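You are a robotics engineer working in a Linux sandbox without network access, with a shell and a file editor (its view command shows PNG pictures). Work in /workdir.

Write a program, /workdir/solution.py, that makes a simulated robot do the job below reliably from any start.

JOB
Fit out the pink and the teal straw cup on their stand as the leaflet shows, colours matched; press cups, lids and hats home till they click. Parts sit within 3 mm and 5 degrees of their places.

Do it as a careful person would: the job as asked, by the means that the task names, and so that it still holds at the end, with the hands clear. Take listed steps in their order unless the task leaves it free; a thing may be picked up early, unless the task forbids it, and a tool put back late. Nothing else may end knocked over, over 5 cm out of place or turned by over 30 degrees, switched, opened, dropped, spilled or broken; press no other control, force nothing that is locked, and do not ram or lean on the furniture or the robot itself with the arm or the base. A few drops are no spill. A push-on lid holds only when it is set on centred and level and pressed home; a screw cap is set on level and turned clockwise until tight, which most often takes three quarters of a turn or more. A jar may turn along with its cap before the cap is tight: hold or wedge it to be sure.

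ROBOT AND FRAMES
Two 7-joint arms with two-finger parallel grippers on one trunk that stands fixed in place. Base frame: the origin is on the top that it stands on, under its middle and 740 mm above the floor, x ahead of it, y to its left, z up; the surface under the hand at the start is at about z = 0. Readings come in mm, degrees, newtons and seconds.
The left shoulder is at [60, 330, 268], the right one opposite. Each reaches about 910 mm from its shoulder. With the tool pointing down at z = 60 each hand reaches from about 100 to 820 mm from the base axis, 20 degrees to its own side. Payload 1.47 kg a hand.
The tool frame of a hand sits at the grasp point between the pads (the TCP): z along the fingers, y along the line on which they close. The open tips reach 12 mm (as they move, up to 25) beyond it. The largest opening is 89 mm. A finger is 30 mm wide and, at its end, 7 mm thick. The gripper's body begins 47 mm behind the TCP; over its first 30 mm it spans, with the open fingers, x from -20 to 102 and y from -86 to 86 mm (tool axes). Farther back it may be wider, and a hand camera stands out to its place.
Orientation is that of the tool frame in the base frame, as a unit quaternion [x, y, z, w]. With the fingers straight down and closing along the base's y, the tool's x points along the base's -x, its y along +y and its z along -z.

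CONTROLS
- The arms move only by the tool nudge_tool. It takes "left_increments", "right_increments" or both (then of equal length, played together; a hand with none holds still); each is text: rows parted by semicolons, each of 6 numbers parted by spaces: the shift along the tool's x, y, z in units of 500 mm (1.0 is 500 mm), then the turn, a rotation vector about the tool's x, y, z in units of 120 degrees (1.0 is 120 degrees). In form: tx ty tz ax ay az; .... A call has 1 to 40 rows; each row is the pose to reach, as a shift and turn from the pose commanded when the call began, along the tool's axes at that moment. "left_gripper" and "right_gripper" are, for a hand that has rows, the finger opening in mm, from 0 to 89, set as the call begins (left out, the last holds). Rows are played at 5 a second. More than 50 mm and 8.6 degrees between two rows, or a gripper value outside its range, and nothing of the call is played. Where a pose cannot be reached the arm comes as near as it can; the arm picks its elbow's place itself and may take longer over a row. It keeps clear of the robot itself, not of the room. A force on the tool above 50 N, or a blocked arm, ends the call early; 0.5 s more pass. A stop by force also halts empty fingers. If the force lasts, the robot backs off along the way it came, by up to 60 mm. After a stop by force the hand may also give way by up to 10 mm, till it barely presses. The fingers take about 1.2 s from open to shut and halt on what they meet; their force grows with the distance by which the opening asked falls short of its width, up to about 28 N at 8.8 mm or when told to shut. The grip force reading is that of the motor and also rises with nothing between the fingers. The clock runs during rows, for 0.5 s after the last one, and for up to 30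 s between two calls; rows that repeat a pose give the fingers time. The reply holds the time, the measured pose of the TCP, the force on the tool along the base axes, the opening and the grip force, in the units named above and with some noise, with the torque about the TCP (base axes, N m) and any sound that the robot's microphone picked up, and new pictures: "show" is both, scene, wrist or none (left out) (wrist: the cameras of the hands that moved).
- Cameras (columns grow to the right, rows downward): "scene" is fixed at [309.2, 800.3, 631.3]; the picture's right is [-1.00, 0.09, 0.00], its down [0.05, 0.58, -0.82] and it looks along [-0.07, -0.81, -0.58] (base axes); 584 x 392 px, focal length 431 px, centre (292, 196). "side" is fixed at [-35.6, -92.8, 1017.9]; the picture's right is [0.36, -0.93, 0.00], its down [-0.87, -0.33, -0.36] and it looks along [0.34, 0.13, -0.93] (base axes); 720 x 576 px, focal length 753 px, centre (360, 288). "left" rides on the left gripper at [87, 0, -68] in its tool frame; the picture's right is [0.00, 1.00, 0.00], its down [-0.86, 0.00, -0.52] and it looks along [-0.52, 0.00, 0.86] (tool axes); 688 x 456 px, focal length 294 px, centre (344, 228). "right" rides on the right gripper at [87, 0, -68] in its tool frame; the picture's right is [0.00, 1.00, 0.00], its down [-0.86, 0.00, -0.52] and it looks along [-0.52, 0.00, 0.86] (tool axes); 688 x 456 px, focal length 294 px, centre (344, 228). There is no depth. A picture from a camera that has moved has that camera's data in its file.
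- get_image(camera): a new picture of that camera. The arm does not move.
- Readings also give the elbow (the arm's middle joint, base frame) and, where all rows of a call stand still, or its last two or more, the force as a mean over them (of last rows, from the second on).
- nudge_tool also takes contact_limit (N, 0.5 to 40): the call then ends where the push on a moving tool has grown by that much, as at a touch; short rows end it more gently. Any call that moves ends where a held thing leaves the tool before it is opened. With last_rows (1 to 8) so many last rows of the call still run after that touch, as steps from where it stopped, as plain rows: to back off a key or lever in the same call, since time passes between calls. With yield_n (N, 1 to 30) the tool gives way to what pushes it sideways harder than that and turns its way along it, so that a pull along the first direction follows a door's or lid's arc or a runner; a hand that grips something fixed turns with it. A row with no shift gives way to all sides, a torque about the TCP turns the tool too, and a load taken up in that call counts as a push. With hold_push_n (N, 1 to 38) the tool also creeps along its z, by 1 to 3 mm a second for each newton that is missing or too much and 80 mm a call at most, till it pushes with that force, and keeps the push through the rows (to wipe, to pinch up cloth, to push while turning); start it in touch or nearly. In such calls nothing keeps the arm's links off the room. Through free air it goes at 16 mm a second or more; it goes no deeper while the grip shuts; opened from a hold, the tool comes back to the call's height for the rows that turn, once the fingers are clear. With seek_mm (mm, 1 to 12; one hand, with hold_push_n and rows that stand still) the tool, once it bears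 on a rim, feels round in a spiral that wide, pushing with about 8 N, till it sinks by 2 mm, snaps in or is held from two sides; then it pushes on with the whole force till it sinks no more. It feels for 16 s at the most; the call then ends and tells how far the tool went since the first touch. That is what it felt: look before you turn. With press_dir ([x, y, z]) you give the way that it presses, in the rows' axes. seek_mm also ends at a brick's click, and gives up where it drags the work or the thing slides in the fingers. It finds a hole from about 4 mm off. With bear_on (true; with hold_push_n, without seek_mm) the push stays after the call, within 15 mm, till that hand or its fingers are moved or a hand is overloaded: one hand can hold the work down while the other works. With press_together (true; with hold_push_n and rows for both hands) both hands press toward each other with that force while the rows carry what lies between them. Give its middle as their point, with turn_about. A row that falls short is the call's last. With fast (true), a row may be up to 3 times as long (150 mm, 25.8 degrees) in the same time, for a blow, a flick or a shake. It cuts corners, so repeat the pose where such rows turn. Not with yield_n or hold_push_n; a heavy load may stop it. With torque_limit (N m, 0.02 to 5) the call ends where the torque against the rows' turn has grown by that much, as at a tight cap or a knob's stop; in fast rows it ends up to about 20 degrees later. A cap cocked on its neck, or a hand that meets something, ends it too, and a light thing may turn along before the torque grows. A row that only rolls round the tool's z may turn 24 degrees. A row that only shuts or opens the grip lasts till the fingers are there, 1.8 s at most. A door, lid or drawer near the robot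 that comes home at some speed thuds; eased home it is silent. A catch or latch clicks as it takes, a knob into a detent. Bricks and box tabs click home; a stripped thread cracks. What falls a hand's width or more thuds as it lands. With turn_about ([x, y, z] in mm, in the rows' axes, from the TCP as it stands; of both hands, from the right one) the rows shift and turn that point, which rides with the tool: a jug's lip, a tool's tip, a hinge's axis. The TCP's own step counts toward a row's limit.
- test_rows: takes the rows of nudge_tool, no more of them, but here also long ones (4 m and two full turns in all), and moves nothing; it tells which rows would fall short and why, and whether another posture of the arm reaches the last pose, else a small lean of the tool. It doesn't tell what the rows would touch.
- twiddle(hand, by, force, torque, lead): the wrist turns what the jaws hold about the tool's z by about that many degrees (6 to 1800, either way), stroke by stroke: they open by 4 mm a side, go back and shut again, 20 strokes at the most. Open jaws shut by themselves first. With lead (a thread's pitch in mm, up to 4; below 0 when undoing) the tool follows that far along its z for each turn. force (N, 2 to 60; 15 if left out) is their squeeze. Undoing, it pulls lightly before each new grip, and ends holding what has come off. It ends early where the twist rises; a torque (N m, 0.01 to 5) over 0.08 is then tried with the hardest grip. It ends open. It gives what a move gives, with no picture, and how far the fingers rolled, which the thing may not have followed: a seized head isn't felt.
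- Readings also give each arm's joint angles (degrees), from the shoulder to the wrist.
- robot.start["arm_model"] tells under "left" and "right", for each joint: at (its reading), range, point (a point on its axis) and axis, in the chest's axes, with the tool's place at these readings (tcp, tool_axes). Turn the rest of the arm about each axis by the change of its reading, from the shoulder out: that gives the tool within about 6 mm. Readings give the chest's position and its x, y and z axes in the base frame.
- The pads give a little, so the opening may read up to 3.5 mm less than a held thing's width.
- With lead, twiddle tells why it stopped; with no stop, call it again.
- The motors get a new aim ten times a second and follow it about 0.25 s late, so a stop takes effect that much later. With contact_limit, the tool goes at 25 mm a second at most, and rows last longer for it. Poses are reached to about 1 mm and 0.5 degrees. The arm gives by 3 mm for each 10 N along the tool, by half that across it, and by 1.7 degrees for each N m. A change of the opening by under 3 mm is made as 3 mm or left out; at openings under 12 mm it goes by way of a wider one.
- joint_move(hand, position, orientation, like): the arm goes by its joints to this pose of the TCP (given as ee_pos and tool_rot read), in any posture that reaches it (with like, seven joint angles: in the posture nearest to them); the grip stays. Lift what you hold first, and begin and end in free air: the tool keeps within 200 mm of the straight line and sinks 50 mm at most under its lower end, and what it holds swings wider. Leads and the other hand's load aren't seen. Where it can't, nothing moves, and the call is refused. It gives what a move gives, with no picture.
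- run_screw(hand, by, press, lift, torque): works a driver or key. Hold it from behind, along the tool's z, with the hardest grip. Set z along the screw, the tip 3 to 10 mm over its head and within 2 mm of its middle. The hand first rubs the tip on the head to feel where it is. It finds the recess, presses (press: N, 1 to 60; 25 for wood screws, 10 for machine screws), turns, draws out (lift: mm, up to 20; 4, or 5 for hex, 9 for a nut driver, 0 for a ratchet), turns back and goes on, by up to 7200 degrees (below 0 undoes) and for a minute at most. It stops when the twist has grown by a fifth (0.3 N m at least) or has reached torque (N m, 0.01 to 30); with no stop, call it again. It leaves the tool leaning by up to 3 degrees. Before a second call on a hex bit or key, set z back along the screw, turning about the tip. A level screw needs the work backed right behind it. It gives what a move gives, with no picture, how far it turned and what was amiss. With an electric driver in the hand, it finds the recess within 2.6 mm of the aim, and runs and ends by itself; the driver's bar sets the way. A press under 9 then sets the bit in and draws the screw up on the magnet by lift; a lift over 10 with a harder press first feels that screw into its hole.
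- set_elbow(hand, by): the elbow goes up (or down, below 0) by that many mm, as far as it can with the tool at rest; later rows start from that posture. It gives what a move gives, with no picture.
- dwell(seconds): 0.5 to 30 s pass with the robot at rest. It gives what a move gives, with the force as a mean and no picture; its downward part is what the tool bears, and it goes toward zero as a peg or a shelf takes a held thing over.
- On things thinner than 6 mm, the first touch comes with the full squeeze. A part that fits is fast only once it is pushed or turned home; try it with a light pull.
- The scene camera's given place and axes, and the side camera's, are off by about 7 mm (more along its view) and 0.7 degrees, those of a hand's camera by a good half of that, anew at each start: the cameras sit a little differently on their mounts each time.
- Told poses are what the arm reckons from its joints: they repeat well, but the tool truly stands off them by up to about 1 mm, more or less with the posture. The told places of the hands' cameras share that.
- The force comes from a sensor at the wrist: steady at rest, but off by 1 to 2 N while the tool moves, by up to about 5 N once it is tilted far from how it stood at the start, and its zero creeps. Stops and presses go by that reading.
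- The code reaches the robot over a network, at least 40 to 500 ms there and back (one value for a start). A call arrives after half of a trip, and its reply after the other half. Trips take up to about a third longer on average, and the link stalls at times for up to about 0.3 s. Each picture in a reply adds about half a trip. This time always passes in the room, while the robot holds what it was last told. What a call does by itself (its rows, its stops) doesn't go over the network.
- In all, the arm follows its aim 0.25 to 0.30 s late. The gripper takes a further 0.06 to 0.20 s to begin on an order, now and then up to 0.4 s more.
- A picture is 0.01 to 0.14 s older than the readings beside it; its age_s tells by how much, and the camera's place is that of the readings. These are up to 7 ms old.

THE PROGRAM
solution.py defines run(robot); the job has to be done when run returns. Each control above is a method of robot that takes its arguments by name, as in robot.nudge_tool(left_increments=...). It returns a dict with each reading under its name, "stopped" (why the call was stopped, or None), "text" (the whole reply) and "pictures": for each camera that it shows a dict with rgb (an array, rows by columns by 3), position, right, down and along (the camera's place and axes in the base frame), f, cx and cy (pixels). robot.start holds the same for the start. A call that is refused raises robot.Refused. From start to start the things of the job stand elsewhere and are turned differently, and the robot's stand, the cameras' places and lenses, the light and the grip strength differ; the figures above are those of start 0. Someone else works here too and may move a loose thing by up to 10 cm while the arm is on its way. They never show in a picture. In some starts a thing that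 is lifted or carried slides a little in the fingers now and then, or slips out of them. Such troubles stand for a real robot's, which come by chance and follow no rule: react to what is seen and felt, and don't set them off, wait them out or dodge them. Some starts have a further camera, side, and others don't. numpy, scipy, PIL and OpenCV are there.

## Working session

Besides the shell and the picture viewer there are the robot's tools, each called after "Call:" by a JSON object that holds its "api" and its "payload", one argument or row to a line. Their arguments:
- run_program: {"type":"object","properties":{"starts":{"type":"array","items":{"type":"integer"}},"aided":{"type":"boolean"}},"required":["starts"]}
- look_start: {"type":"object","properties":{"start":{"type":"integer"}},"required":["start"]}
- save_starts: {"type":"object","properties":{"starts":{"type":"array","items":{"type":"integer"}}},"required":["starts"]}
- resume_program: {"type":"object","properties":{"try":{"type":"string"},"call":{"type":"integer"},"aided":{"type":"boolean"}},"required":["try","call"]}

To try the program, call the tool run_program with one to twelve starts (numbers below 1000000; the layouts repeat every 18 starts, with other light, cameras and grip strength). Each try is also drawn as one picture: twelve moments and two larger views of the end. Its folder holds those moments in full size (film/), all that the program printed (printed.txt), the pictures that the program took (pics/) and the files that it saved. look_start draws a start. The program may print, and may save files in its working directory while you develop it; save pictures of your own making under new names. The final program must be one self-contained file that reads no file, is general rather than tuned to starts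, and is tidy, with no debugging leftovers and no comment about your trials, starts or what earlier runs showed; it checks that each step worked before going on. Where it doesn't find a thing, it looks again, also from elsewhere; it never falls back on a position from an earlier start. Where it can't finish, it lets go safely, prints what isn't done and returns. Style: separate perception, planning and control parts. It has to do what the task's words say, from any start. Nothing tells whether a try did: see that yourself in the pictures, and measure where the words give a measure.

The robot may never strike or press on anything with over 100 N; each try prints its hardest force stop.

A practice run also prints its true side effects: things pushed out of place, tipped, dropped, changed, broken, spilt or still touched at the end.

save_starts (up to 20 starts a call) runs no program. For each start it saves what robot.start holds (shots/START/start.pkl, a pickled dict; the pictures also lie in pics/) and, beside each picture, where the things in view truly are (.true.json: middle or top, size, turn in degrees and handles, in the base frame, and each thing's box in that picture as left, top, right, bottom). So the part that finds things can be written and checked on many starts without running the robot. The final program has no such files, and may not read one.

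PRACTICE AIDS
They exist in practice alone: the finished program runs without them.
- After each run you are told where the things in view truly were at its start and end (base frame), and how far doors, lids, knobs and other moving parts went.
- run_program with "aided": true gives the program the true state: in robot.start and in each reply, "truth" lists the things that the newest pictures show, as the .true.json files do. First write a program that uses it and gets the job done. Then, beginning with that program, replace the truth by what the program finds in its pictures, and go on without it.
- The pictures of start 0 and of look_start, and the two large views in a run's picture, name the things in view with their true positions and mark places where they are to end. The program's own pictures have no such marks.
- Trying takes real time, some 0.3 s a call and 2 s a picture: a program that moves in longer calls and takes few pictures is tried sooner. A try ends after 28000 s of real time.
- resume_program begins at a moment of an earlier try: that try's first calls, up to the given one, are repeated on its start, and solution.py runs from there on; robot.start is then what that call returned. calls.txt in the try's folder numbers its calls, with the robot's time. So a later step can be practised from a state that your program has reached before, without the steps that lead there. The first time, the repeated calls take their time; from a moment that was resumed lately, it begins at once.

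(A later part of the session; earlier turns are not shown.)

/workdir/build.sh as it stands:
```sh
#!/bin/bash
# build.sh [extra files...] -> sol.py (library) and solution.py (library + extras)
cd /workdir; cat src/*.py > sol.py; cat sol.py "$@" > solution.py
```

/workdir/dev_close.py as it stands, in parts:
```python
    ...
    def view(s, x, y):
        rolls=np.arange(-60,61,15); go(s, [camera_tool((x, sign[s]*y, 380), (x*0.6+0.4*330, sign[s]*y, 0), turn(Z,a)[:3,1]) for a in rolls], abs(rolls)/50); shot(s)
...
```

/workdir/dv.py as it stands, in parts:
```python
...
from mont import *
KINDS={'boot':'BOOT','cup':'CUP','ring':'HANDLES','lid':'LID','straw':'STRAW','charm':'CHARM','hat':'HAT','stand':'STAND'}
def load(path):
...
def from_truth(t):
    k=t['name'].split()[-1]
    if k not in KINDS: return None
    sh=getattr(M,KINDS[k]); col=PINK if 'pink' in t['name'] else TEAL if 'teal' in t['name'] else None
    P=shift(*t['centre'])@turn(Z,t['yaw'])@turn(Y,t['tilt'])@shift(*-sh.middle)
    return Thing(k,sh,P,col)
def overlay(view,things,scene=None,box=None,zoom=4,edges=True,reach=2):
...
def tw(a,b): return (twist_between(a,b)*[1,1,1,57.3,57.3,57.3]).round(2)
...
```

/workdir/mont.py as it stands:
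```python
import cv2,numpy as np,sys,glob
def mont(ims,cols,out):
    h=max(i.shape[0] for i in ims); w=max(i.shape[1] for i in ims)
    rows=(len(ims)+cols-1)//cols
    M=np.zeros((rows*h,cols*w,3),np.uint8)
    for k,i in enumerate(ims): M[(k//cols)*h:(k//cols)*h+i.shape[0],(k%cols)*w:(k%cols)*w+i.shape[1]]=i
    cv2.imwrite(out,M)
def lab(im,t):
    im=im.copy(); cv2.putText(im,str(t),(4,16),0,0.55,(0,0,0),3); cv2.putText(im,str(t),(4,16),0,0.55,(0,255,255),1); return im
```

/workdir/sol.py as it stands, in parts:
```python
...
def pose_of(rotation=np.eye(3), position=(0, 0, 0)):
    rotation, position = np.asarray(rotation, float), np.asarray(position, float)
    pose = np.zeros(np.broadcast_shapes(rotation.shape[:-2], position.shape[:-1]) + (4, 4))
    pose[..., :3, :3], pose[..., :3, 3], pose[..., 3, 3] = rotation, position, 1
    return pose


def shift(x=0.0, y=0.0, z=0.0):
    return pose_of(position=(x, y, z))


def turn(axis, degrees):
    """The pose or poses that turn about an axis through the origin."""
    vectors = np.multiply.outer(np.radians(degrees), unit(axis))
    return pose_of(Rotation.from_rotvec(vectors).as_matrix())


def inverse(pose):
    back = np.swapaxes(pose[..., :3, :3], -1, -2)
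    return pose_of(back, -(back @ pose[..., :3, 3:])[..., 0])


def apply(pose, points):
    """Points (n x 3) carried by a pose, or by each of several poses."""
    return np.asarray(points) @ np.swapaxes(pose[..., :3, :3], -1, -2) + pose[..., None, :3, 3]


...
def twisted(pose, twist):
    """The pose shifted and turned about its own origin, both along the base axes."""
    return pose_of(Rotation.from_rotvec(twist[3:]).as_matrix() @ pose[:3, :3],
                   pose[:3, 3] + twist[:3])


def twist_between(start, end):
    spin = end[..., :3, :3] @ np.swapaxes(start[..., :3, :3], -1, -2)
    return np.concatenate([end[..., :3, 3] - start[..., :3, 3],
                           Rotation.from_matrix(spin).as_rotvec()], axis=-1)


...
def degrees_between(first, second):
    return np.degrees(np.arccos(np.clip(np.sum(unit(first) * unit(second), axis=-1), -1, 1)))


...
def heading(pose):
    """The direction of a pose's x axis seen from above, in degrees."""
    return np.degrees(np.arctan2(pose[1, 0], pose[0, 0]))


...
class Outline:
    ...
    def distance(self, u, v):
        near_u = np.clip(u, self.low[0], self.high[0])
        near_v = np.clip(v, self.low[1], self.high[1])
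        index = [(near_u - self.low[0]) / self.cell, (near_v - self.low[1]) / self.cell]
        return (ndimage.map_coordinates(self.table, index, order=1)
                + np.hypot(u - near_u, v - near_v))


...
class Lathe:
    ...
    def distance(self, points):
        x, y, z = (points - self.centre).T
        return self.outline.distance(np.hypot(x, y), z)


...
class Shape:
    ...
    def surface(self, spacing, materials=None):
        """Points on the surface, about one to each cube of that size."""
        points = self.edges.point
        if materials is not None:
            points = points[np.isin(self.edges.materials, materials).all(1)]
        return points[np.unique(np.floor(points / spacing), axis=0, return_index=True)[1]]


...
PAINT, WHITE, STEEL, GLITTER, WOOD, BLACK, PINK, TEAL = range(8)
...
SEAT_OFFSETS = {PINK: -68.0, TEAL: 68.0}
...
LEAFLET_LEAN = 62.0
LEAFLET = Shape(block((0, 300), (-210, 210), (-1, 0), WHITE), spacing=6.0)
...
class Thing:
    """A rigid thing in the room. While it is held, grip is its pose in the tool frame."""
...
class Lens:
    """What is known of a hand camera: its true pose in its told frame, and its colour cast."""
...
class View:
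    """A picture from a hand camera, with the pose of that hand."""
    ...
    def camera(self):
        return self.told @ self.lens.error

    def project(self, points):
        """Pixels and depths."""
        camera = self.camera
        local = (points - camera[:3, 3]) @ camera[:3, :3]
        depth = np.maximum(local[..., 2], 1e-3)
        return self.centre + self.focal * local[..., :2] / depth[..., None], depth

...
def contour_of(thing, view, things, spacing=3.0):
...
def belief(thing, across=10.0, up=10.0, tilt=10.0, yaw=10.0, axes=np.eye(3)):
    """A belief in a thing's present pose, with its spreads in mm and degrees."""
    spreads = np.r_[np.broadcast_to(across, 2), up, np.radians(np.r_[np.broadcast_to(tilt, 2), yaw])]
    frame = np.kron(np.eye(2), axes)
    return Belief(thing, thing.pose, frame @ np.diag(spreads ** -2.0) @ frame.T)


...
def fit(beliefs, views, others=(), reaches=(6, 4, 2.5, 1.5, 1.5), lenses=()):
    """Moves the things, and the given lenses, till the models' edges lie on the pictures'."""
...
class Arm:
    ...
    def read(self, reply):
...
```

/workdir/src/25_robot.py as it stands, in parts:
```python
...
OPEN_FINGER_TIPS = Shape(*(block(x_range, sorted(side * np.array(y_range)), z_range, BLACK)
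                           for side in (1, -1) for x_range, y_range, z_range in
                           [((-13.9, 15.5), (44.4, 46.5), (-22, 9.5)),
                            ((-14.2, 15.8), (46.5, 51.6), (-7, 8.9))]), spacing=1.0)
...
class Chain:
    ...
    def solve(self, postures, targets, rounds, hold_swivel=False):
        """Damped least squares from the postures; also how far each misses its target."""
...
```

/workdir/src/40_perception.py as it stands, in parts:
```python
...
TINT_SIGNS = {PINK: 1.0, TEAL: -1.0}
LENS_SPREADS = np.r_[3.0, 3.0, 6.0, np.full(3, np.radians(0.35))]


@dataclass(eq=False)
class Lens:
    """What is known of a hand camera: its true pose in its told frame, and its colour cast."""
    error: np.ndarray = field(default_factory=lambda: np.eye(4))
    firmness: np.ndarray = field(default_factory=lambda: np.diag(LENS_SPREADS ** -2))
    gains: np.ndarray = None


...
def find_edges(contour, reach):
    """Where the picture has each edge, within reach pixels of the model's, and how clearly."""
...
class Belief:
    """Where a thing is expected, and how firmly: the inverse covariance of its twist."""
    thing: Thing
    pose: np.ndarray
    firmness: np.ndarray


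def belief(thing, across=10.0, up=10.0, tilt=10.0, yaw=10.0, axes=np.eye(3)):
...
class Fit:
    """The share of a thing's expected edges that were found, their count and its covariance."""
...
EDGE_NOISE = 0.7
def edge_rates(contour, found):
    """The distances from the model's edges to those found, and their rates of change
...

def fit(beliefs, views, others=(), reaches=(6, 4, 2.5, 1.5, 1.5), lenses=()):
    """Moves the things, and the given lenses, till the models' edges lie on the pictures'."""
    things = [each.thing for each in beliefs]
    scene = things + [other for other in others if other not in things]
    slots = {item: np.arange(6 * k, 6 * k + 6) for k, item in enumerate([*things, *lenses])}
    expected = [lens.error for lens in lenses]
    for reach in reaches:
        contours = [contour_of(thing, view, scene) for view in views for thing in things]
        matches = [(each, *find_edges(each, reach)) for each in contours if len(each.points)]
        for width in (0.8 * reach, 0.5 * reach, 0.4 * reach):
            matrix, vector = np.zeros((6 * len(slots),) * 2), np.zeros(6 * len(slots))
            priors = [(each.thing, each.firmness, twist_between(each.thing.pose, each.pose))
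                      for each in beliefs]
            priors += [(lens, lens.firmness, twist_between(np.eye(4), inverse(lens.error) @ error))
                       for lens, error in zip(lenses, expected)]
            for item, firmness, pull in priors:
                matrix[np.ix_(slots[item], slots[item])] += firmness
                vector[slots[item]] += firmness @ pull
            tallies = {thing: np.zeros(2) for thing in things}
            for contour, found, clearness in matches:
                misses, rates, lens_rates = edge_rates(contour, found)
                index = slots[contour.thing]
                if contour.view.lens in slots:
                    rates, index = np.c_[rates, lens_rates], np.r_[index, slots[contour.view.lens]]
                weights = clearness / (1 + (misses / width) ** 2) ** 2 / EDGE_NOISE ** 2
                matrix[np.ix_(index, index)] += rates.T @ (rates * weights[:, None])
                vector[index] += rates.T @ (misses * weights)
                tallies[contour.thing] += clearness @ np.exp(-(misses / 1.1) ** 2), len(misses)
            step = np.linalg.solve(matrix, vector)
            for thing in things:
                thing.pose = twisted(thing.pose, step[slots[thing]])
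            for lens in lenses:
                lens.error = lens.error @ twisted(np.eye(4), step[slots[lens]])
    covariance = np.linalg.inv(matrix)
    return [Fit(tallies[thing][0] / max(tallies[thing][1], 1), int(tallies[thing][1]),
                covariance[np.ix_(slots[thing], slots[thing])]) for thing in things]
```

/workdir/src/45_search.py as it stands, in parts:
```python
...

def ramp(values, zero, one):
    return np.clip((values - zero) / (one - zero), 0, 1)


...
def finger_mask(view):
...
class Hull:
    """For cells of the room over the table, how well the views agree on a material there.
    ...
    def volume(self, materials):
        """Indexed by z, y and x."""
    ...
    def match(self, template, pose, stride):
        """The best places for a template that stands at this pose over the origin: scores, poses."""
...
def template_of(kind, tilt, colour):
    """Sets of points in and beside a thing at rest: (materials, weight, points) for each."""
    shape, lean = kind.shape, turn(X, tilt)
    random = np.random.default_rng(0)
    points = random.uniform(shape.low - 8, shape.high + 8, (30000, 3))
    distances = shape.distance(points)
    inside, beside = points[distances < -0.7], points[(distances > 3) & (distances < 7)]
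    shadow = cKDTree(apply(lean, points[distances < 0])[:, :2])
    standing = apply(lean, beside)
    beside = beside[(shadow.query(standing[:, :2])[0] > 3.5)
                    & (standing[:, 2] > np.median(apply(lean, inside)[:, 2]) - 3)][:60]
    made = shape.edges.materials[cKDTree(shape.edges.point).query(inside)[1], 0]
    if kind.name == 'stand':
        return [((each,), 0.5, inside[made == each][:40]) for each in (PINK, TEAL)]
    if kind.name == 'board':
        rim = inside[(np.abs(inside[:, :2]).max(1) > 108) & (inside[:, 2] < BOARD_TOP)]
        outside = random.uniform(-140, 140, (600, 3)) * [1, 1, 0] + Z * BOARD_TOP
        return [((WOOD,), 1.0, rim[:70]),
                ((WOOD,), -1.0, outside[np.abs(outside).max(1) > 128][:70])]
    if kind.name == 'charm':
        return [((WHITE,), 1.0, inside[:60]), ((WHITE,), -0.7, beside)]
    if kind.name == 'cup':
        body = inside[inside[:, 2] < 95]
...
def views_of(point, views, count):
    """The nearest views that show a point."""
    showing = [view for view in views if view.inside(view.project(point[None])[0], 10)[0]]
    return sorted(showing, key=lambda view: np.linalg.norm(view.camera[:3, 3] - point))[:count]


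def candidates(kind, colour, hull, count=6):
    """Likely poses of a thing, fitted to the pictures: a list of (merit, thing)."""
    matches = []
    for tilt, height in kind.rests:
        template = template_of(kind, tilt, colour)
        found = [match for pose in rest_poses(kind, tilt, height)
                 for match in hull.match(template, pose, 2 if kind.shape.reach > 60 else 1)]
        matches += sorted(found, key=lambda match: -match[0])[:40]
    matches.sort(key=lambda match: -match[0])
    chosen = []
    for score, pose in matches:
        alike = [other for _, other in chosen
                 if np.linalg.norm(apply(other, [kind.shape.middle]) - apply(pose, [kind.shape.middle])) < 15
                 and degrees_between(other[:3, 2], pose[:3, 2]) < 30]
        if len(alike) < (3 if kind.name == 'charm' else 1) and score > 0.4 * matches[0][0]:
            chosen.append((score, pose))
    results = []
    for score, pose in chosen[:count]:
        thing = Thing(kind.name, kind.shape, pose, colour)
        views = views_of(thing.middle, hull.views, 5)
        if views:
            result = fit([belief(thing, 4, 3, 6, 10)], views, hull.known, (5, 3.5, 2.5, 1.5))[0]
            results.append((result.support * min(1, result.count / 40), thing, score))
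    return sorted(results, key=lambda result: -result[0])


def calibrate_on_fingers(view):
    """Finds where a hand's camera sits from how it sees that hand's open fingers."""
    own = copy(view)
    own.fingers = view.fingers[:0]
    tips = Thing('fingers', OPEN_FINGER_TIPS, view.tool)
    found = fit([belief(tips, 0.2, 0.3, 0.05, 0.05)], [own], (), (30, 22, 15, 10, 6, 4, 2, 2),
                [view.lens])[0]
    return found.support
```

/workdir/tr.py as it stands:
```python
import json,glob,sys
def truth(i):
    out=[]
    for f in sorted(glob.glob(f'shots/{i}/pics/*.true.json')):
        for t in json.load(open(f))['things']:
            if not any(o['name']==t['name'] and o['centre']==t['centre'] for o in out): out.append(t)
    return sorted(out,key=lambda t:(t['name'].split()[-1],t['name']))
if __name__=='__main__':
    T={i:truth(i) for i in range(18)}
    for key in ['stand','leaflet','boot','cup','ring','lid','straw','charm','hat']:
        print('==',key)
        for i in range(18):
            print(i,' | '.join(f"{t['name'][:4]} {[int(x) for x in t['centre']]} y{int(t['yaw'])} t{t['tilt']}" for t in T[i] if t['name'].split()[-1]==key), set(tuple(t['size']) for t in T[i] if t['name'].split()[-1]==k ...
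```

View /workdir/v/a.png

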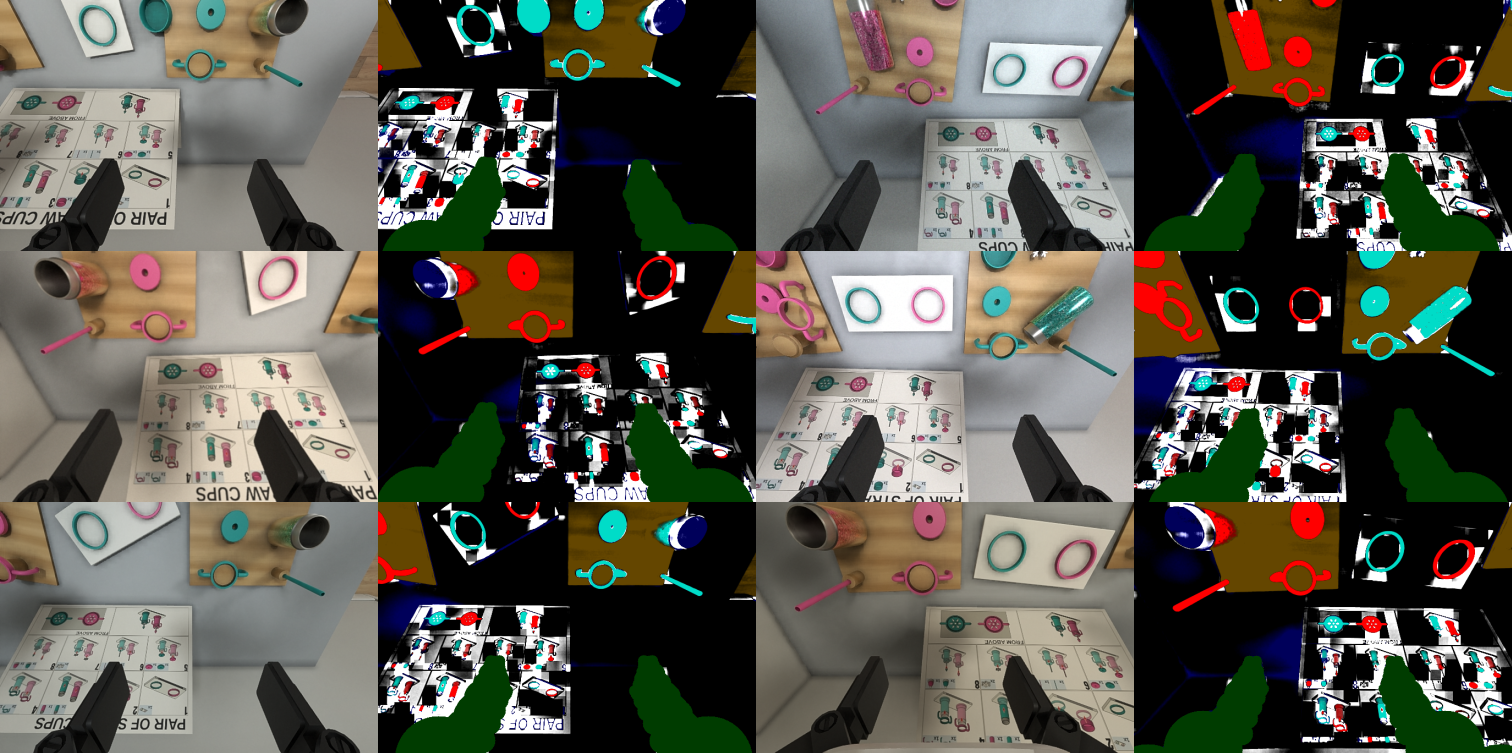

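```bash
cd /workdir && python3 - <<'E'
s=open('/workdir/src/45_search.py').read()
i=s.index('def calibrate_on_fingers')
s=s[:i]+'''def recognise(wanted, hull):
    """Finds things, given as (name, colour), that might be taken for one another."""
    offers = [(merit, want, thing) for want in set(wanted)
              for merit, thing in candidates(KINDS[want[0]], want[1], hull)]
    found, wanted = [], list(wanted)
    for merit, want, thing in sorted(offers, key=lambda offer: -offer[0]):
        if merit > LEAST_MERIT and want in wanted and not any(
                overlap(thing, other) for other in found + hull.known):
            found.append(thing)
            wanted.remove(want)
    return found


def overlap(first, second):
    """Whether two things run too far into each other for both to be where they seem."""
    depths = second.distance(apply(first.pose, first.shape.surface(4.0)))
    same_place = np.linalg.norm(first.middle - second.middle) < 14
    return np.mean(depths < -3) > 0.15 or same_place or (
        second.name not in ('board', 'stand') and np.mean(depths < 1.5) > 0.3)


def find_leaflet(hull):
    """The leaflet is the leaning plane that holds the most coloured cells."""
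    z, y, x = np.nonzero(hull.volume((PINK, TEAL)) > 0.5)
    cells = np.c_[x, y, z] * hull.CELL + hull.low
    cells = cells[cells[:, 0] > 380]
    best = (0, None)
    for yaw in np.arange(-25, 25.1, 0.5):
        x, _, z = apply(turn(Z, -yaw), cells).T
        feet = x - z / np.tan(np.radians(LEAFLET_LEAN))
        counts = np.histogram(feet[z > 72], np.arange(350, 650))[0].astype(float)
        counts = ndimage.gaussian_filter1d(counts, 2.5)
        best = max(best, (counts.max(), turn(Z, yaw) @ shift(350.5 + counts.argmax())),
                   key=lambda option: option[0])
    if best[0] < 15:
        return None
    pose = best[1] @ turn(Y, -LEAFLET_LEAN)
    up, along, off = apply(inverse(pose), cells).T
    middle = np.mean(np.percentile(along[(np.abs(off) < 4) & (up > 82)], (3, 97)))
    options = [Thing('leaflet', LEAFLET, pose @ shift(y=middle + aside)) for aside in range(-60, 61, 12)]
    views = views_of(options[5].middle, hull.views, 6)
    fits = [fit([belief(each, 6, 0.5, 0.3, 1)], views, (), (8, 5, 3, 2))[0] for each in options]
    return options[np.argmax([each.support for each in fits])]


def calibrate_on_fingers(view):
    """Finds where a hand's camera sits from how it sees that hand's open fingers."""
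    own = copy(view)
    own.fingers = view.fingers[:0]
    tips = Thing('fingers', OPEN_FINGER_TIPS, view.tool)
    contour = contour_of(tips, own, [tips])
    offsets = np.array(list(product(np.arange(-12, 12.1, 1.2), np.arange(-12, 12.1, 1.2),
                                    range(-15, 22, 3))))
    points = apply(view.tool, contour.points) - (offsets @ view.camera[:3, :3].T)[:, None]
    pixels = view.project(points)[0].astype(np.float32)
    light = np.minimum(cv2.GaussianBlur(view.rgb.max(2), (0, 0), 1.5), 100)
    outside, inside = (cv2.remap(light, pixels + side * contour.across.astype(np.float32), None,
                                 cv2.INTER_LINEAR, borderMode=cv2.BORDER_REPLICATE)
                       for side in (-3, 3))
    view.lens.error = view.lens.error @ shift(*offsets[(outside - inside).mean(1).argmax()])
    found = fit([belief(tips, 0.1, 0.2, 0.05, 0.05)], [own], (), (5, 4, 3, 2, 2), [view.lens])[0]
    return found.support > 0.3
'''
s=s.replace("results.append((result.support * min(1, result.count / 40), thing, score))","results.append((result.support * min(1, result.count / 40), thing))")
s=s.replace("def ramp(","LEAST_MERIT = 0.25\n\n\ndef ramp(")
open('/workdir/src/45_search.py','w').write(s)
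s=open('/workdir/dv.py').read()
s=s.replace("KINDS={'boot'","KN={'boot'").replace("if k not in KINDS","if k not in KN").replace("getattr(M,KINDS[k])","getattr(M,KN[k])").replace("return Thing(k,sh,P,col)","return Thing({'ring':'handles'}.get(k,k),sh,P,col)")
s+='''
def start_views(st,L):
    return [View(st['pictures'][h],L[h],pose_of(Rotation.from_quat(st[h+'_tool_rot']).as_matrix(),st[h+'_ee_pos']),88.8) for h in ('left','right')]
'''
open('/workdir/dv.py','w').write(s)
E
./build.sh; cat > t.py <<'E'
from dv import *
import tr
out=[]
for i in range(18):
    s=pickle.load(open(f'shots/{i}/start.pkl','rb')); L={'left':Lens(),'right':Lens()}; V=start_views(s,L)
    ok=[calibrate_on_fingers(v) for v in V]
    t0=time.time(); lf=find_leaflet(Hull(V,[])); t=[t for t in tr.truth(i) if t['name']=='leaflet'][0]
    c=np.array(t['centre'][:2]); a=np.radians(t['yaw']+90); foot=c-92*np.array([np.cos(a),np.sin(a)])
    print(i,ok,None if lf is None else ((lf.pose[:2,3]-foot).round(),round(heading(lf.pose)-t['yaw']-90,1)),round(time.time()-t0,1))
for n in (20,22,33):
    st,V,T,L=load(f'runs/007_start{n}/log.pkl'); V=start_views(st,L)+V[:8]
    for v in V[:2]: calibrate_on_fingers(v)
    tt=[x for x in map(from_truth,T) if x]; known=[]
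    t0=time.time(); known.append(find_leaflet(Hull(V,[])))
    for wanted in ([('stand',None)],[('board',None)]*2,[(k,c) for k in('cup','handles','boot','lid') for c in(PINK,TEAL)],[(k,c) for k in('straw','hat') for c in(PINK,TEAL)]+[('charm',None)]*2):
        h=Hull(V,list(known))
        for w in sorted(set(wanted),key=str):
            o=[]
            for m,t in candidates(KINDS[w[0]],w[1],h):
                d=min([np.linalg.norm(t.middle-x.middle) for x in tt if x.name==t.name and x.colour==t.colour] or [-1]); o.append(f'{m:.2f}/{d:.0f}/t{degrees_between(t.pose[:3,2],Z):.0f}')
            print(w,*o)
        known+=recognise(wanted,h)
    print(n,len(known),time.time()-t0)
E
python3 t.py
```

```text
0 [np.True_, np.True_] (array([ -92., -233.]), np.float64(-1.5)) 0.4
1 [np.True_, np.True_] (array([-143.,   -8.]), np.float64(-2.9)) 0.5
2 [np.True_, np.True_] (array([-148.,  177.]), np.float64(-5.9)) 0.6Traceback (most recent call last):
  File "/workdir/t.py", line 7, in <module>
    t0=time.time(); lf=find_leaflet(Hull(V,[])); t=[t for t in tr.truth(i) if t['name']=='leaflet'][0]
                                                   ~~~~~~~~~~~~~~~~~~~~~~~~~~~~~~~~~~~~~~~~~~~~~~~~^^^
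IndexError: list index out of range
```

```bash
cd /workdir && sed -i 's/hull.volume((PINK, TEAL)) > 0.5/hull.volume((PINK, TEAL)) > 0.7/' src/45_search.py && ./build.sh && sed -i "s/t=\[t for t in tr.truth(i) if t\['name'\]=='leaflet'\]\[0\]/t=([t for t in tr.truth(i) if t['name']=='leaflet']+[dict(centre=[0,0],yaw=0)])[0]/" t.py && python3 t.py | sed 's/np\.//g; s/float64//g; s/array//g'
```

```text
0 [True_, True_] (([-52.,  20.]), (-12.2)) 0.5
1 [True_, True_] (([-107.,    6.]), (20.8)) 0.5
2 [True_, True_] (([-136.,  -80.]), (-3.8)) 0.5
3 [True_, True_] (([443., -23.]), (-90.8)) 0.5
4 [True_, True_] (([458., 154.]), (-114.3)) 0.5
5 [True_, True_] (([433., 161.]), (-109.2)) 0.5
6 [True_, True_] (([386.,  12.]), (-108.1)) 0.5
7 [True_, True_] (([-71.,  14.]), (-16.8)) 0.5
8 [True_, True_] (([404.,  60.]), (-69.3)) 0.5
9 [True_, True_] (([447., 123.]), (-105.0)) 0.5
10 [True_, True_] (([373., 144.]), (-63.8)) 0.6
11 [True_, True_] (([-112.,   54.]), (9.5)) 0.5
12 [True_, True_] (([386., 104.]), (-85.3)) 0.5
13 [True_, True_] (([422.,  48.]), (-66.2)) 0.5
14 [True_, True_] None 0.3
15 [True_, True_] (([465., 250.]), (-101.9)) 0.5
16 [True_, True_] (([443., 107.]), (-105.3)) 0.5
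17 [True_, True_] (([-120.,  -11.]), (26.1)) 0.5
('stand', None) 0.09/340/t6 0.08/398/t6 0.07/365/t5 0.07/335/t4 0.07/372/t7 0.06/380/t3
('board', None) 0.30/-1/t1 0.20/-1/t0 0.19/-1/t2 0.15/-1/t1 0.12/-1/t1 0.07/-1/t1
('boot', 6) 0.84/143/t179 0.82/1/t15 0.72/3/t166 0.27/143/t0 0.21/14/t89 0.15/137/t88
('boot', 7) 0.70/2/t0 0.63/4/t175 0.53/93/t178 0.20/12/t91 0.19/10/t93 0.13/93/t4
('cup', 6) 0.67/2/t88 0.62/19/t91 0.40/33/t91 0.16/3/t84 0.14/17/t88 0.13/16/t92
('cup', 7) 0.65/1/t90 0.52/18/t91 0.32/33/t90 0.14/17/t90 0.14/6/t87 0.12/155/t92
('handles', 6) 0.26/159/t5 0.22/191/t175 0.21/155/t175 0.16/194/t56 0.16/206/t58 0.08/206/t177
('handles', 7) 0.59/3/t1 0.19/237/t60 0.07/117/t3 0.06/133/t5 0.06/135/t60 0.04/123/t57
('lid', 6) 0.86/1/t0 0.50/6/t179 0.35/144/t10 0.33/139/t165 0.30/117/t3 0.24/113/t174
('lid', 7) 0.77/3/t3 0.42/9/t179 0.32/90/t172 0.28/94/t16 0.23/134/t11 0.12/94/t176
('charm', None) 0.63/2/t1 0.63/2/t1 0.11/223/t13 0.09/221/t6 0.09/225/t7 0.08/231/t8
('hat', 6) 0.73/2/t109 0.71/2/t110 0.37/6/t13 0.32/3/t106 0.24/5/t110 0.23/6/t120
('hat', 7) 0.15/268/t113 0.14/269/t71 0.14/261/t67 0.13/267/t108 0.10/260/t22 0.07/271/t72
numpy/_core/fromnumeric.py:3860: RuntimeWarning: Mean of empty slice.
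  return _methods._mean(a, axis=axis, dtype=dtype,
numpy/_core/_methods.py:144: RuntimeWarning: invalid value encountered in scalar divide
  ret = ret.dtype.type(ret / rcount)
Traceback (most recent call last):
  File "/workdir/t.py", line 19, in <module>
    for m,t in candidates(KINDS[w[0]],w[1],h):
               ~~~~~~~~~~^^^^^^^^^^^^^^^^^^^^
  File "/workdir/sol.py", line 979, in candidates
    for match in hull.match(template, pose, 2 if kind.shape.reach > 60 else 1)]
                 ~~~~~~~~~~^^^^^^^^^^^^^^^^^^^^^^^^^^^^^^^^^^^^^^^^^^^^^^^^^^^
  File "/workdir/sol.py", line 906, in match
    places = np.unique(np.concatenate(places))
                       ~~~~~~~~~~~~~~^^^^^^^^
ValueError: need at least one array to concatenate
```

```bash
cd /workdir && cat > t2.py <<'E'
from dv import *
ims=[]
for n in (20,22):
    st,V,T,L=load(f'runs/007_start{n}/log.pkl'); V=start_views(st,L)+V[:8]
    for v in V[:2]: calibrate_on_fingers(v)
    print([t for t in T if t['name']=='leaflet'])
    for vs in (V[:2],V):
        h=Hull(vs,[]); vol=h.volume((PINK,TEAL))
        ims.append(cv2.resize((np.vstack([vol[::-1,160:360].max(1),vol[18:].max(0)[100:420]])*255).astype(np.uint8),None,fx=1.6,fy=1.6)[...,None].repeat(3,2))
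mont(ims,4,'v/a.png')
E
python3 t2.py
```

```text
[{'name': 'leaflet', 'centre': [590.0, -176.0, 133.0], 'size': [420.0, 193.0, 265.0], 'yaw': -83.0, 'tilt': 0, 'foot_top_z': [0.0, 265.0]}]
[{'name': 'leaflet', 'centre': [611.0, 31.0, 133.0], 'size': [420.0, 193.0, 265.0], 'yaw': -96.0, 'tilt': 0, 'foot_top_z': [0.0, 265.0]}]
```

View /workdir/v/a.png

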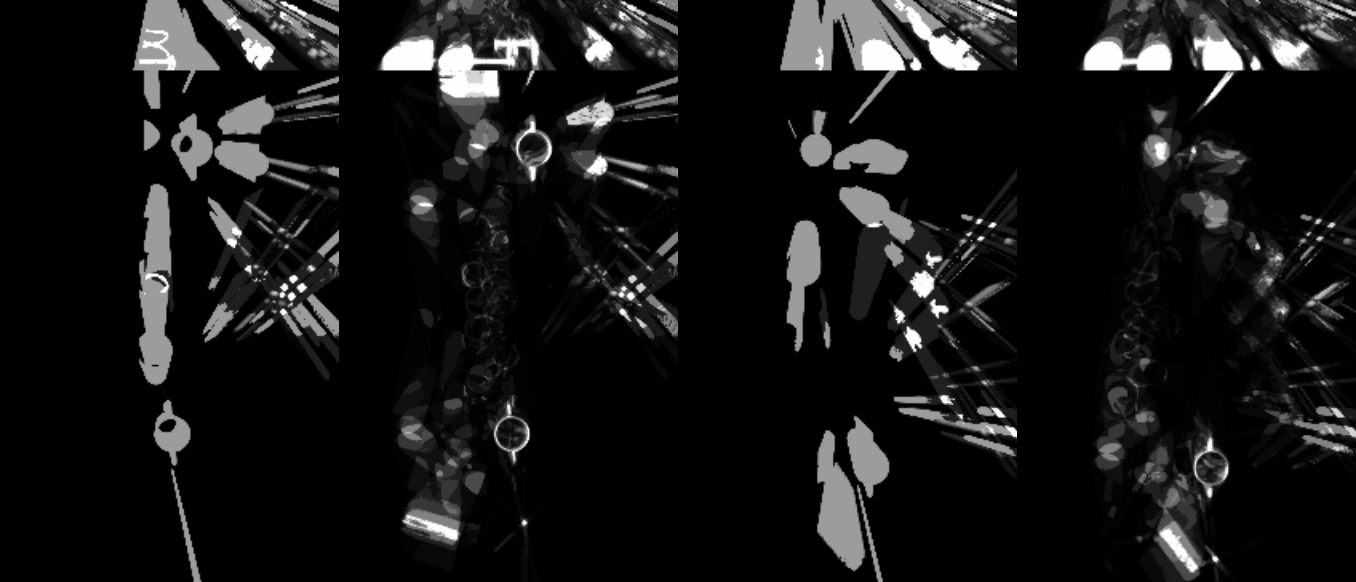

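```bash
cd /workdir && python3 - <<'E'
s=open('/workdir/src/45_search.py').read()
i=s.index('def find_leaflet'); j=s.index('def calibrate_on_fingers')
s=s[:i]+'''def find_leaflet(views):
    """The leaflet is the leaning sheet whose outline has the pale side within."""
    pale = [np.where(finger_mask(view), np.nan, np.log(view.rgb.min(2) + 10)) for view in views]

    def brighter_within(poses, points, inward):
        steps = []
        for view, image in zip(views, pale):
            outside, inside = (cv2.remap(image, view.project(apply(poses, points + side * inward))[0]
                                         .astype(np.float32), None, cv2.INTER_LINEAR,
                                         borderValue=np.nan) for side in (-4.0, 3.0))
            paper = inside > np.nanmedian(image) - 0.1
            steps.append(np.clip(inside - outside, -0.1, 0.2 * paper))
        return (np.nansum(steps, 0) / (np.isfinite(steps).sum(0) + 0.5)).sum(1)

    foot = np.linspace((0, -205, 0), (0, 205, 0), 24)
    sides = [np.linspace((10, y, 0), (290, y, 0), 16) for y in (-210, 210)]
    poses = np.array([shift(x, y) @ lean for lean in turn(Z, np.arange(-24, 25)) @ turn(Y, -LEAFLET_LEAN)
                      for x in range(390, 620, 3) for y in range(-300, 301, 100)])
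    poses = poses[np.argsort(-brighter_within(poses, foot, X))[:60]] if len(poses) < 30000 else None
    poses = np.vstack([poses @ shift(y=aside) for aside in range(-90, 91, 4)])
    scores = (brighter_within(poses, foot, X) + brighter_within(poses, sides[0], Y)
              + brighter_within(poses, sides[1], -Y))
    leaflet = Thing('leaflet', LEAFLET, poses[scores.argmax()])
    return leaflet if scores.max() > 2.5 else None, scores.max()


'''+s[j:]
s=s.replace("poses = poses[np.argsort(-brighter_within(poses, foot, X))[:60]] if len(poses) < 30000 else None","poses = poses[np.argsort(-brighter_within(poses, foot, X))[:60]]")
s=s.replace("    points = random.uniform(shape.low - 8, shape.high + 8, (30000, 3))\n","""    near = shape.edges.point[random.integers(len(shape.edges.point), size=15000)]
    points = np.vstack([random.uniform(shape.low - 8, shape.high + 8, (15000, 3)),
                        near + random.normal(0, 3, near.shape)])
    points = points[np.sort(np.unique(np.floor(points / 1.5), axis=0, return_index=True)[1])]
    points = random.permutation(points)
""")
s=s.replace("inside, beside = points[distances < -0.7]","inside, beside = points[distances < -0.3]")
open('/workdir/src/45_search.py','w').write(s)
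E
./build.sh; cat > t.py <<'E'
from dv import *
import tr
def err(lf,t):
    c=np.array(t['centre'][:2]); a=np.radians(t['yaw']+90); foot=c-92*np.array([np.cos(a),np.sin(a)])
    return None if lf is None else ((lf.pose[:2,3]-foot).round(),round(heading(lf.pose)-t['yaw']-90,1))
for i in range(18):
    s=pickle.load(open(f'shots/{i}/start.pkl','rb')); L={'left':Lens(),'right':Lens()}; V=start_views(s,L)
    ok=[calibrate_on_fingers(v) for v in V]
    t0=time.time(); lf,sc=find_leaflet(V); t=([t for t in tr.truth(i) if t['name']=='leaflet']+[dict(centre=[92,0],yaw=-90)])[0]
    print(i,err(lf,t),round(sc,1),round(time.time()-t0,1),end=' | ')
for n in (20,22,33):
    st,V,T,L=load(f'runs/007_start{n}/log.pkl'); V=start_views(st,L)+V[:8]
    for v in V[:2]: calibrate_on_fingers(v)
    tt=[x for x in map(from_truth,T) if x]; known=[]
    t0=time.time(); lf,sc=find_leaflet(V); known.append(lf); print('\nleaf',err(lf,[t for t in T if t['name']=='leaflet'][0]),sc)
    for wanted in ([('stand',None)],[('board',None)]*2,[(k,c) for k in('cup','handles','boot','lid') for c in(PINK,TEAL)],[(k,c) for k in('straw','hat') for c in(PINK,TEAL)]+[('charm',None)]*2):
        h=Hull(V,list(known))
        for w in sorted(set(wanted),key=str):
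            o=[]
            for m,t in candidates(KINDS[w[0]],w[1],h)[:4]:
                d=min([np.linalg.norm(t.middle-x.middle) for x in tt if x.name==t.name and x.colour==t.colour] or [-1]); o.append(f'{m:.2f}/{d:.0f}/t{degrees_between(t.pose[:3,2],Z):.0f}')
            print(*w,*o)
        known+=recognise(wanted,h)
    print(n,len(known),time.time()-t0)
E
python3 t.py | sed 's/np\.//g; s/float64//g; s/array//g'
```

```text
0 (([-4.,  0.]), (0.0)) 7.0 0.3 | 1 (([-5.,  1.]), (0.0)) 5.5 0.3 | 2 (([-5., -3.]), (0.0)) 5.8 0.3 | 3 (([ 498., -110.]), (6.0)) 4.4 0.3 | 4 (([515.,  42.]), (-7.0)) 7.4 0.3 | 5 (([507.,  50.]), (0.0)) 6.9 0.3 | 6 (([492.,  30.]), (-5.0)) 7.4 0.3 | 7 (([-5.,  0.]), (0.0)) 6.5 0.3 | 8 (([508.,  22.]), (3.0)) 6.6 0.3 | 9 (([515.,  14.]), (5.0)) 7.1 0.3 | 10 (([494.,  42.]), (1.0)) 6.2 0.3 | 11 (([-4.,  3.]), (-1.0)) 6.5 0.3 | 12 (([500., -50.]), (-2.0)) 5.1 0.3 | 13 (([504.,   2.]), (3.0)) 5.6 0.3 | 14 (([479., -90.]), (3.0)) 7.0 0.3 | 15 (([493., 146.]), (1.0)) 7.2 0.3 | 16 (([513.,   2.]), (0.0)) 5.8 0.3 | 17 (([-2., -3.]), (0.0)) 6.8 0.3 | 
leaf (([-2.,  1.]), (0.0)) 5.473588866129891
stand None 0.28/123/t1 0.08/365/t7 0.07/298/t2 0.07/317/t3
board None 0.51/-1/t0 0.38/-1/t1 0.18/-1/t1 0.15/-1/t2
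boot 6 0.79/143/t178 0.39/211/t93 0.22/145/t15 0.21/139/t95
boot 7 0.70/2/t0 0.63/4/t175 0.55/93/t176 0.22/17/t91
cup 6 0.66/1/t88 0.65/19/t91 0.40/33/t91 0.33/17/t90
cup 7 0.66/1/t90 0.52/18/t91 0.31/17/t94 0.27/33/t91
handles 6 0.71/2/t0 0.14/141/t4 0.12/115/t3 0.10/93/t5
handles 7 0.59/3/t1 0.13/145/t58 0.08/118/t55 0.08/118/t4
lid 6 0.86/1/t0 0.86/1/t0 0.50/6/t180 0.30/117/t176
lid 7 0.67/3/t4 0.42/9/t178 0.41/92/t8 0.29/90/t173
charm None 0.63/2/t1 0.63/2/t1 0.53/3/t2 0.10/235/t2
hat 6 0.75/2/t109 0.65/2/t97 0.45/3/t105 0.36/6/t11
hat 7 0.54/3/t102 0.33/1/t88 0.30/5/t76 0.29/6/t49
straw 6 0.74/1/t1 0.37/10/t15 0.29/27/t11 0.18/132/t89
straw 7 0.63/1/t0
20 16 28.734654903411865

leaf (([-1.,  2.]), (0.0)) 7.9316464634619495
stand None 0.05/279/t2 0.04/287/t7 0.04/225/t8 0.04/219/t1
board None 0.52/-1/t1 0.27/-1/t1 0.21/-1/t1 0.10/-1/t1
boot 6 0.71/146/t178 0.64/3/t1 0.61/4/t175 0.29/9/t96
boot 7 0.56/4/t1 0.54/4/t176 0.51/93/t174 0.30/10/t86
cup 6 0.13/214/t84 0.12/226/t84 0.10/232/t93 0.08/185/t77
cup 7 0.37/20/t90 0.27/5/t90 0.27/11/t89 0.23/42/t92
handles 6 0.75/3/t55 0.12/50/t5 0.12/67/t7 0.10/62/t3
handles 7 0.53/3/t1 0.11/147/t59 0.07/117/t5 0.05/126/t0
lid 6 0.74/3/t1 0.67/3/t2 0.46/6/t179 0.33/152/t10
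lid 7 0.61/5/t4 0.36/92/t10 0.35/7/t175 0.27/91/t170
charm None 0.53/2/t5 0.50/2/t6 0.49/5/t1 0.49/5/t1
hat 6 0.55/2/t106 0.51/2/t103 0.18/240/t65 0.13/262/t74
hat 7 0.14/273/t68 0.13/275/t118 0.12/278/t66 0.11/292/t107
straw 6 0.65/4/t2 0.44/5/t12
straw 7 0.53/9/t2
22 15 27.95099115371704

leaf (([-3., -0.]), (0.0)) 6.5739332479605315
stand None 0.24/106/t1 0.23/96/t4 0.18/78/t2 0.03/175/t8
board None 0.55/-1/t0 0.30/-1/t0 0.17/-1/t0 0.12/-1/t0
boot 6 0.68/87/t175 0.65/2/t1 0.61/3/t174 0.34/229/t88
boot 7 0.55/4/t173 0.55/2/t0 0.50/119/t174 0.29/257/t91
cup 6 0.71/2/t89 0.55/18/t91 0.46/18/t93 0.31/17/t86
cup 7 0.41/1/t88 0.28/18/t92 0.20/9/t89 0.20/25/t88
handles 6 0.71/1/t1 0.15/162/t63 0.11/132/t67 0.07/137/t11
handles 7 0.55/2/t2 0.11/101/t1 0.11/184/t2 0.05/132/t6
lid 6 0.69/3/t2 0.41/8/t175 0.37/89/t12 0.36/172/t3
lid 7 0.54/3/t5 0.39/121/t8 0.32/8/t177 0.25/119/t175
charm None 0.55/2/t3 0.54/2/t4 0.49/2/t2 0.48/3/t5
hat 6 0.53/4/t103 0.18/153/t108 0.18/5/t126 0.17/158/t114
hat 7 0.16/372/t117 0.15/380/t70 0.14/375/t103 0.14/381/t70
straw 6 0.80/1/t1
straw 7 0.57/30/t7 0.41/4/t1 0.35/88/t88 0.33/137/t87
33 15 29.104395389556885
```

```bash
cd /workdir && python3 - <<'E'
s=open('/workdir/src/40_perception.py').read()
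i=s.index('def fit(')
s=s[:i]+'''def fit(beliefs, views, others=(), reaches=(6, 4, 2.5, 1.5, 1.5), lenses=()):
    """Moves the things, and the given lenses, till the models' edges lie on the pictures'.
    Each view may shift a little, since the arms know their poses only so well."""
    things = [each.thing for each in beliefs]
    scene = things + [other for other in others if other not in things]
    copies = {view: copy(view) for each in beliefs for view in each.views or views}
    items = [*things, *lenses, *copies.values()]
    slots = {item: np.arange(6 * k, 6 * k + 6) for k, item in enumerate(items)}
    for reach in reaches:
        contours = [contour_of(each.thing, copies[view], scene)
                    for each in beliefs for view in each.views or views]
        matches = [(each, *find_edges(each, reach)) for each in contours if len(each.points)]
        for width in (0.8 * reach, 0.5 * reach, 0.4 * reach):
            matrix, vector = np.zeros((6 * len(slots),) * 2), np.zeros(6 * len(slots))
            priors = [(each.thing, each.firmness, twist_between(each.thing.pose, each.pose))
                      for each in beliefs]
            priors += [(lens, np.diag(LENS_SPREADS ** -2), twist_between(lens.error, np.eye(4)))
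                       for lens in lenses]
            priors += [(shifted, np.diag(VIEW_SPREADS ** -2),
                        twist_between(np.eye(4), inverse(shifted.told) @ view.told))
                       for view, shifted in copies.items()]
            for item, firmness, pull in priors:
                matrix[np.ix_(slots[item], slots[item])] += firmness
                vector[slots[item]] += firmness @ pull
            tallies = {thing: np.zeros(2) for thing in things}
            for contour, found, clearness in matches:
                misses, rates, view_rates = edge_rates(contour, found)
                owners = [item for item in (contour.thing, contour.view, contour.view.lens)
                          if item in slots]
                index = np.concatenate([slots[item] for item in owners])
                rates = np.hstack([rates, view_rates, view_rates])[:, :len(index)]
                weights = clearness / (1 + (misses / width) ** 2) ** 2 / EDGE_NOISE ** 2
                matrix[np.ix_(index, index)] += rates.T @ (rates * weights[:, None])
                vector[index] += rates.T @ (misses * weights)
                tallies[contour.thing] += clearness @ np.exp(-(misses / 1.1) ** 2), len(misses)
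            step = np.linalg.solve(matrix, vector)
            for thing in things:
                thing.pose = twisted(thing.pose, step[slots[thing]])
            for lens in lenses:
                lens.error = lens.error @ twisted(np.eye(4), step[slots[lens]])
            for shifted in copies.values():
                shifted.told = shifted.told @ twisted(np.eye(4), step[slots[shifted]])
    covariance = np.linalg.inv(matrix)
    return [Fit(tallies[thing][0] / max(tallies[thing][1], 1), int(tallies[thing][1]),
                covariance[np.ix_(slots[thing], slots[thing])]) for thing in things]
'''
s=s.replace("    firmness: np.ndarray = field(default_factory=lambda: np.diag(LENS_SPREADS ** -2))\n","")
s=s.replace("np.radians(0.35))]\n","np.radians(0.35))]\nVIEW_SPREADS = np.r_[np.full(3, 0.3), np.full(3, np.radians(0.05))]\n",1)
s=s.replace('''    pose: np.ndarray
    firmness: np.ndarray
''','''    pose: np.ndarray
    firmness: np.ndarray
    views: list = None      # The only views to look for it in, if not in all.
''')
open('/workdir/src/40_perception.py','w').write(s)
s=open('/workdir/src/45_search.py').read()
s=s.replace('''    found = fit([belief(tips, 0.1, 0.2, 0.05, 0.05)], [own], (), (5, 4, 3, 2, 2), [view.lens])[0]
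    return found.support > 0.3
''','''    held_fast = replace(belief(tips, 0.05, 0.1, 0.05, 0.05), views=[own])
    fit([held_fast], [], (), (5, 4, 3, 2, 2), [view.lens])
    return held_fast


def calibrate(things, views, finger_beliefs):
    """Fits the things and the lenses together. Stand and boards lie flat on the table."""
    beliefs = [belief(thing, 4, 3, 5, 5) for thing in things]
    for each, thing in zip(beliefs, things):
        each.views = views_of(thing.middle, views, 8)
        if thing.name in ('stand', 'board'):
            each.pose = shift(*thing.pose[:2, 3]) @ turn(Z, heading(thing.pose))
            each.firmness = belief(thing, 5, 0.4, 0.05, 3).firmness
    fit(beliefs + finger_beliefs, views, (), (7, 5, 3.5, 2.5, 1.5, 1.5),
        list(dict.fromkeys(view.lens for view in views)))
''')
s=s.replace('''        return [((each,), 0.5, inside[made == each][:40]) for each in (PINK, TEAL)]
''','''        within = points[(distances > 3) & (np.hypot(np.abs(points[:, 0]) - SEAT_OFFSETS[TEAL], points[:, 1]) < 26)
                        & (np.abs(points[:, 2] - 21) < 4)]
        return ([((each,), 0.5, inside[made == each][:40]) for each in (PINK, TEAL)]
                + [((PINK, TEAL), -1.0, within[:40])])
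''')
s=s.replace("hull.match(template, pose, 2 if kind.shape.reach > 60 else 1)","hull.match(template, pose, 2 if kind.name in ('board', 'cup') else 1)")
s=s.replace("    return leaflet if scores.max() > 2.5 else None, scores.max()","    return leaflet if scores.max() > 2.5 else None")
s=s.replace('''            results.append((result.support * min(1, result.count / 40), thing))''','''            results.append((result.support * min(1, result.count / 40), thing, result.count / len(views), score))''')
s=s.replace("for merit, thing in candidates(","for merit, thing, *_ in candidates(")
open('/workdir/src/45_search.py','w').write(s)
E
./build.sh; cat > t.py <<'E'
from dv import *
import sys
for n in sys.argv[1:]:
    st,V,T,L=load(f'runs/007_start{n}/log.pkl'); V=start_views(st,L)+V[:8]
    FB=[calibrate_on_fingers(v) for v in V[:2]]
    tt=[x for x in map(from_truth,T) if x]; known=[]
    t0=time.time(); known.append(find_leaflet(V))
    for wanted in ([('stand',None)],[('board',None)]*2,[(k,c) for k in('cup','handles','boot','lid') for c in(PINK,TEAL)],[(k,c) for k in('straw','hat') for c in(PINK,TEAL)]+[('charm',None)]*2):
        h=Hull(V[3:4] if len(known)==1 else V,list(known))
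        for w in sorted(set(wanted),key=str):
            o=[]
            for m,t,c,s in candidates(KINDS[w[0]],w[1],h)[:3]:
                d=min([np.linalg.norm(t.middle-x.middle) for x in tt if x.name==t.name and x.colour==t.colour] or [-1]); o.append(f'{m:.2f}/n{c:.0f}/s{s:.2f}/{d:.0f}mm/t{degrees_between(t.pose[:3,2],Z):.0f} ')
            print(*w,*o)
        known+=recognise(wanted,h)
        if len(known)==2: calibrate(known[1:],V,FB); print([tw(np.eye(4),l.error) for l in L.values()])
    print(n,len(known),time.time()-t0)
E
python3 t.py 22 33 | sed 's/np\.//g; s/float64//g; s/array//g'
```

```text
stand None 0.92/n506/s0.45/2mm/t1  0.31/n493/s0.29/35mm/t2  0.06/n394/s0.30/311mm/t5 
[([-5.24, -4.33,  6.29, -0.34,  0.07, -0.17]), ([-1.81,  0.48,  4.63,  0.14, -0.13, -0.15])]
board None 0.58/n416/s0.56/-1mm/t0  0.33/n439/s0.59/-1mm/t0  0.23/n441/s0.42/-1mm/t0 
boot 6 0.81/n52/s0.75/148mm/t178  0.80/n122/s0.77/2mm/t1  0.78/n64/s0.75/4mm/t175 
boot 7 0.82/n163/s0.76/2mm/t1  0.81/n47/s0.63/94mm/t177  0.70/n84/s0.81/2mm/t174 
cup 6 0.12/n108/s0.54/224mm/t84  0.11/n110/s0.54/235mm/t86  0.11/n108/s0.53/101mm/t95 
cup 7 0.68/n141/s0.79/2mm/t90  0.56/n122/s0.64/19mm/t91  0.35/n135/s0.60/17mm/t90 
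handles 6 0.88/n156/s0.73/2mm/t55  0.13/n151/s0.44/48mm/t3  0.12/n151/s0.44/64mm/t9 
handles 7 0.72/n211/s0.64/2mm/t0  0.15/n132/s0.46/144mm/t63  0.06/n217/s0.44/143mm/t7 
lid 6 0.92/n91/s0.98/2mm/t0  0.88/n91/s0.41/1mm/t0  0.52/n131/s0.93/7mm/t180 
lid 7 0.79/n77/s0.96/2mm/t2  0.45/n117/s0.86/6mm/t178  0.39/n72/s0.84/91mm/t9 
charm None 0.70/n176/s0.63/1mm/t0  0.70/n175/s0.63/1mm/t0  0.65/n172/s0.74/1mm/t0 
hat 6 0.70/n64/s0.59/1mm/t106  0.42/n52/s0.60/2mm/t64  0.41/n53/s0.53/1mm/t83 
hat 7 0.48/n55/s0.45/2mm/t1  0.30/n52/s0.48/5mm/t75  0.25/n55/s0.47/5mm/t78 
straw 6 0.86/n44/s0.24/9mm/t5  0.73/n49/s0.43/6mm/t1  0.64/n52/s0.30/6mm/t0 
straw 7 0.74/n63/s0.55/2mm/t0 
22 17 29.201596975326538
stand None 0.87/n470/s0.44/1mm/t0  0.36/n474/s0.38/97mm/t11  0.34/n432/s0.27/34mm/t3 
[([-1.45,  0.66,  3.27, -0.46,  0.04, -0.23]), ([-0.67, -3.5 , -9.4 , -0.03, -0.09,  0.08])]
board None 0.61/n415/s0.54/-1mm/t0  0.37/n428/s0.56/-1mm/t0  0.16/n400/s0.39/-1mm/t0 
boot 6 0.88/n152/s0.86/1mm/t0  0.84/n53/s0.70/88mm/t178  0.76/n80/s0.87/2mm/t175 
boot 7 0.85/n166/s0.76/1mm/t0  0.74/n85/s0.79/2mm/t175  0.70/n57/s0.67/122mm/t177 
cup 6 0.76/n140/s0.85/2mm/t89  0.58/n132/s0.79/18mm/t91  0.47/n124/s0.64/18mm/t91 
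cup 7 0.65/n141/s0.73/2mm/t89  0.43/n119/s0.56/19mm/t91  0.31/n144/s0.56/17mm/t92 
handles 6 0.83/n194/s0.71/1mm/t0  0.15/n143/s0.46/163mm/t62  0.10/n206/s0.47/132mm/t3 
handles 7 0.76/n223/s0.62/1mm/t0  0.10/n192/s0.46/188mm/t5  0.09/n193/s0.46/89mm/t6 
lid 6 0.93/n90/s0.96/1mm/t1  0.52/n132/s0.91/6mm/t179  0.40/n62/s0.77/87mm/t9 
lid 7 0.81/n97/s0.96/1mm/t2  0.46/n144/s0.87/6mm/t177  0.41/n71/s0.80/120mm/t8 
charm None 0.70/n165/s0.58/0mm/t1  0.70/n165/s0.60/0mm/t1  0.69/n161/s0.68/1mm/t0 
hat 6 0.72/n53/s0.63/1mm/t103  0.71/n55/s0.90/1mm/t105  0.57/n48/s0.61/2mm/t94 
hat 7 0.11/n36/s0.36/272mm/t66  0.10/n36/s0.41/266mm/t105  0.09/n34/s0.41/260mm/t101 
straw 6 0.85/n65/s0.62/1mm/t0 
straw 7 0.72/n52/s0.44/0mm/t1  0.60/n51/s0.25/26mm/t7  0.41/n44/s0.26/51mm/t1 
33 16 27.59393835067749
```

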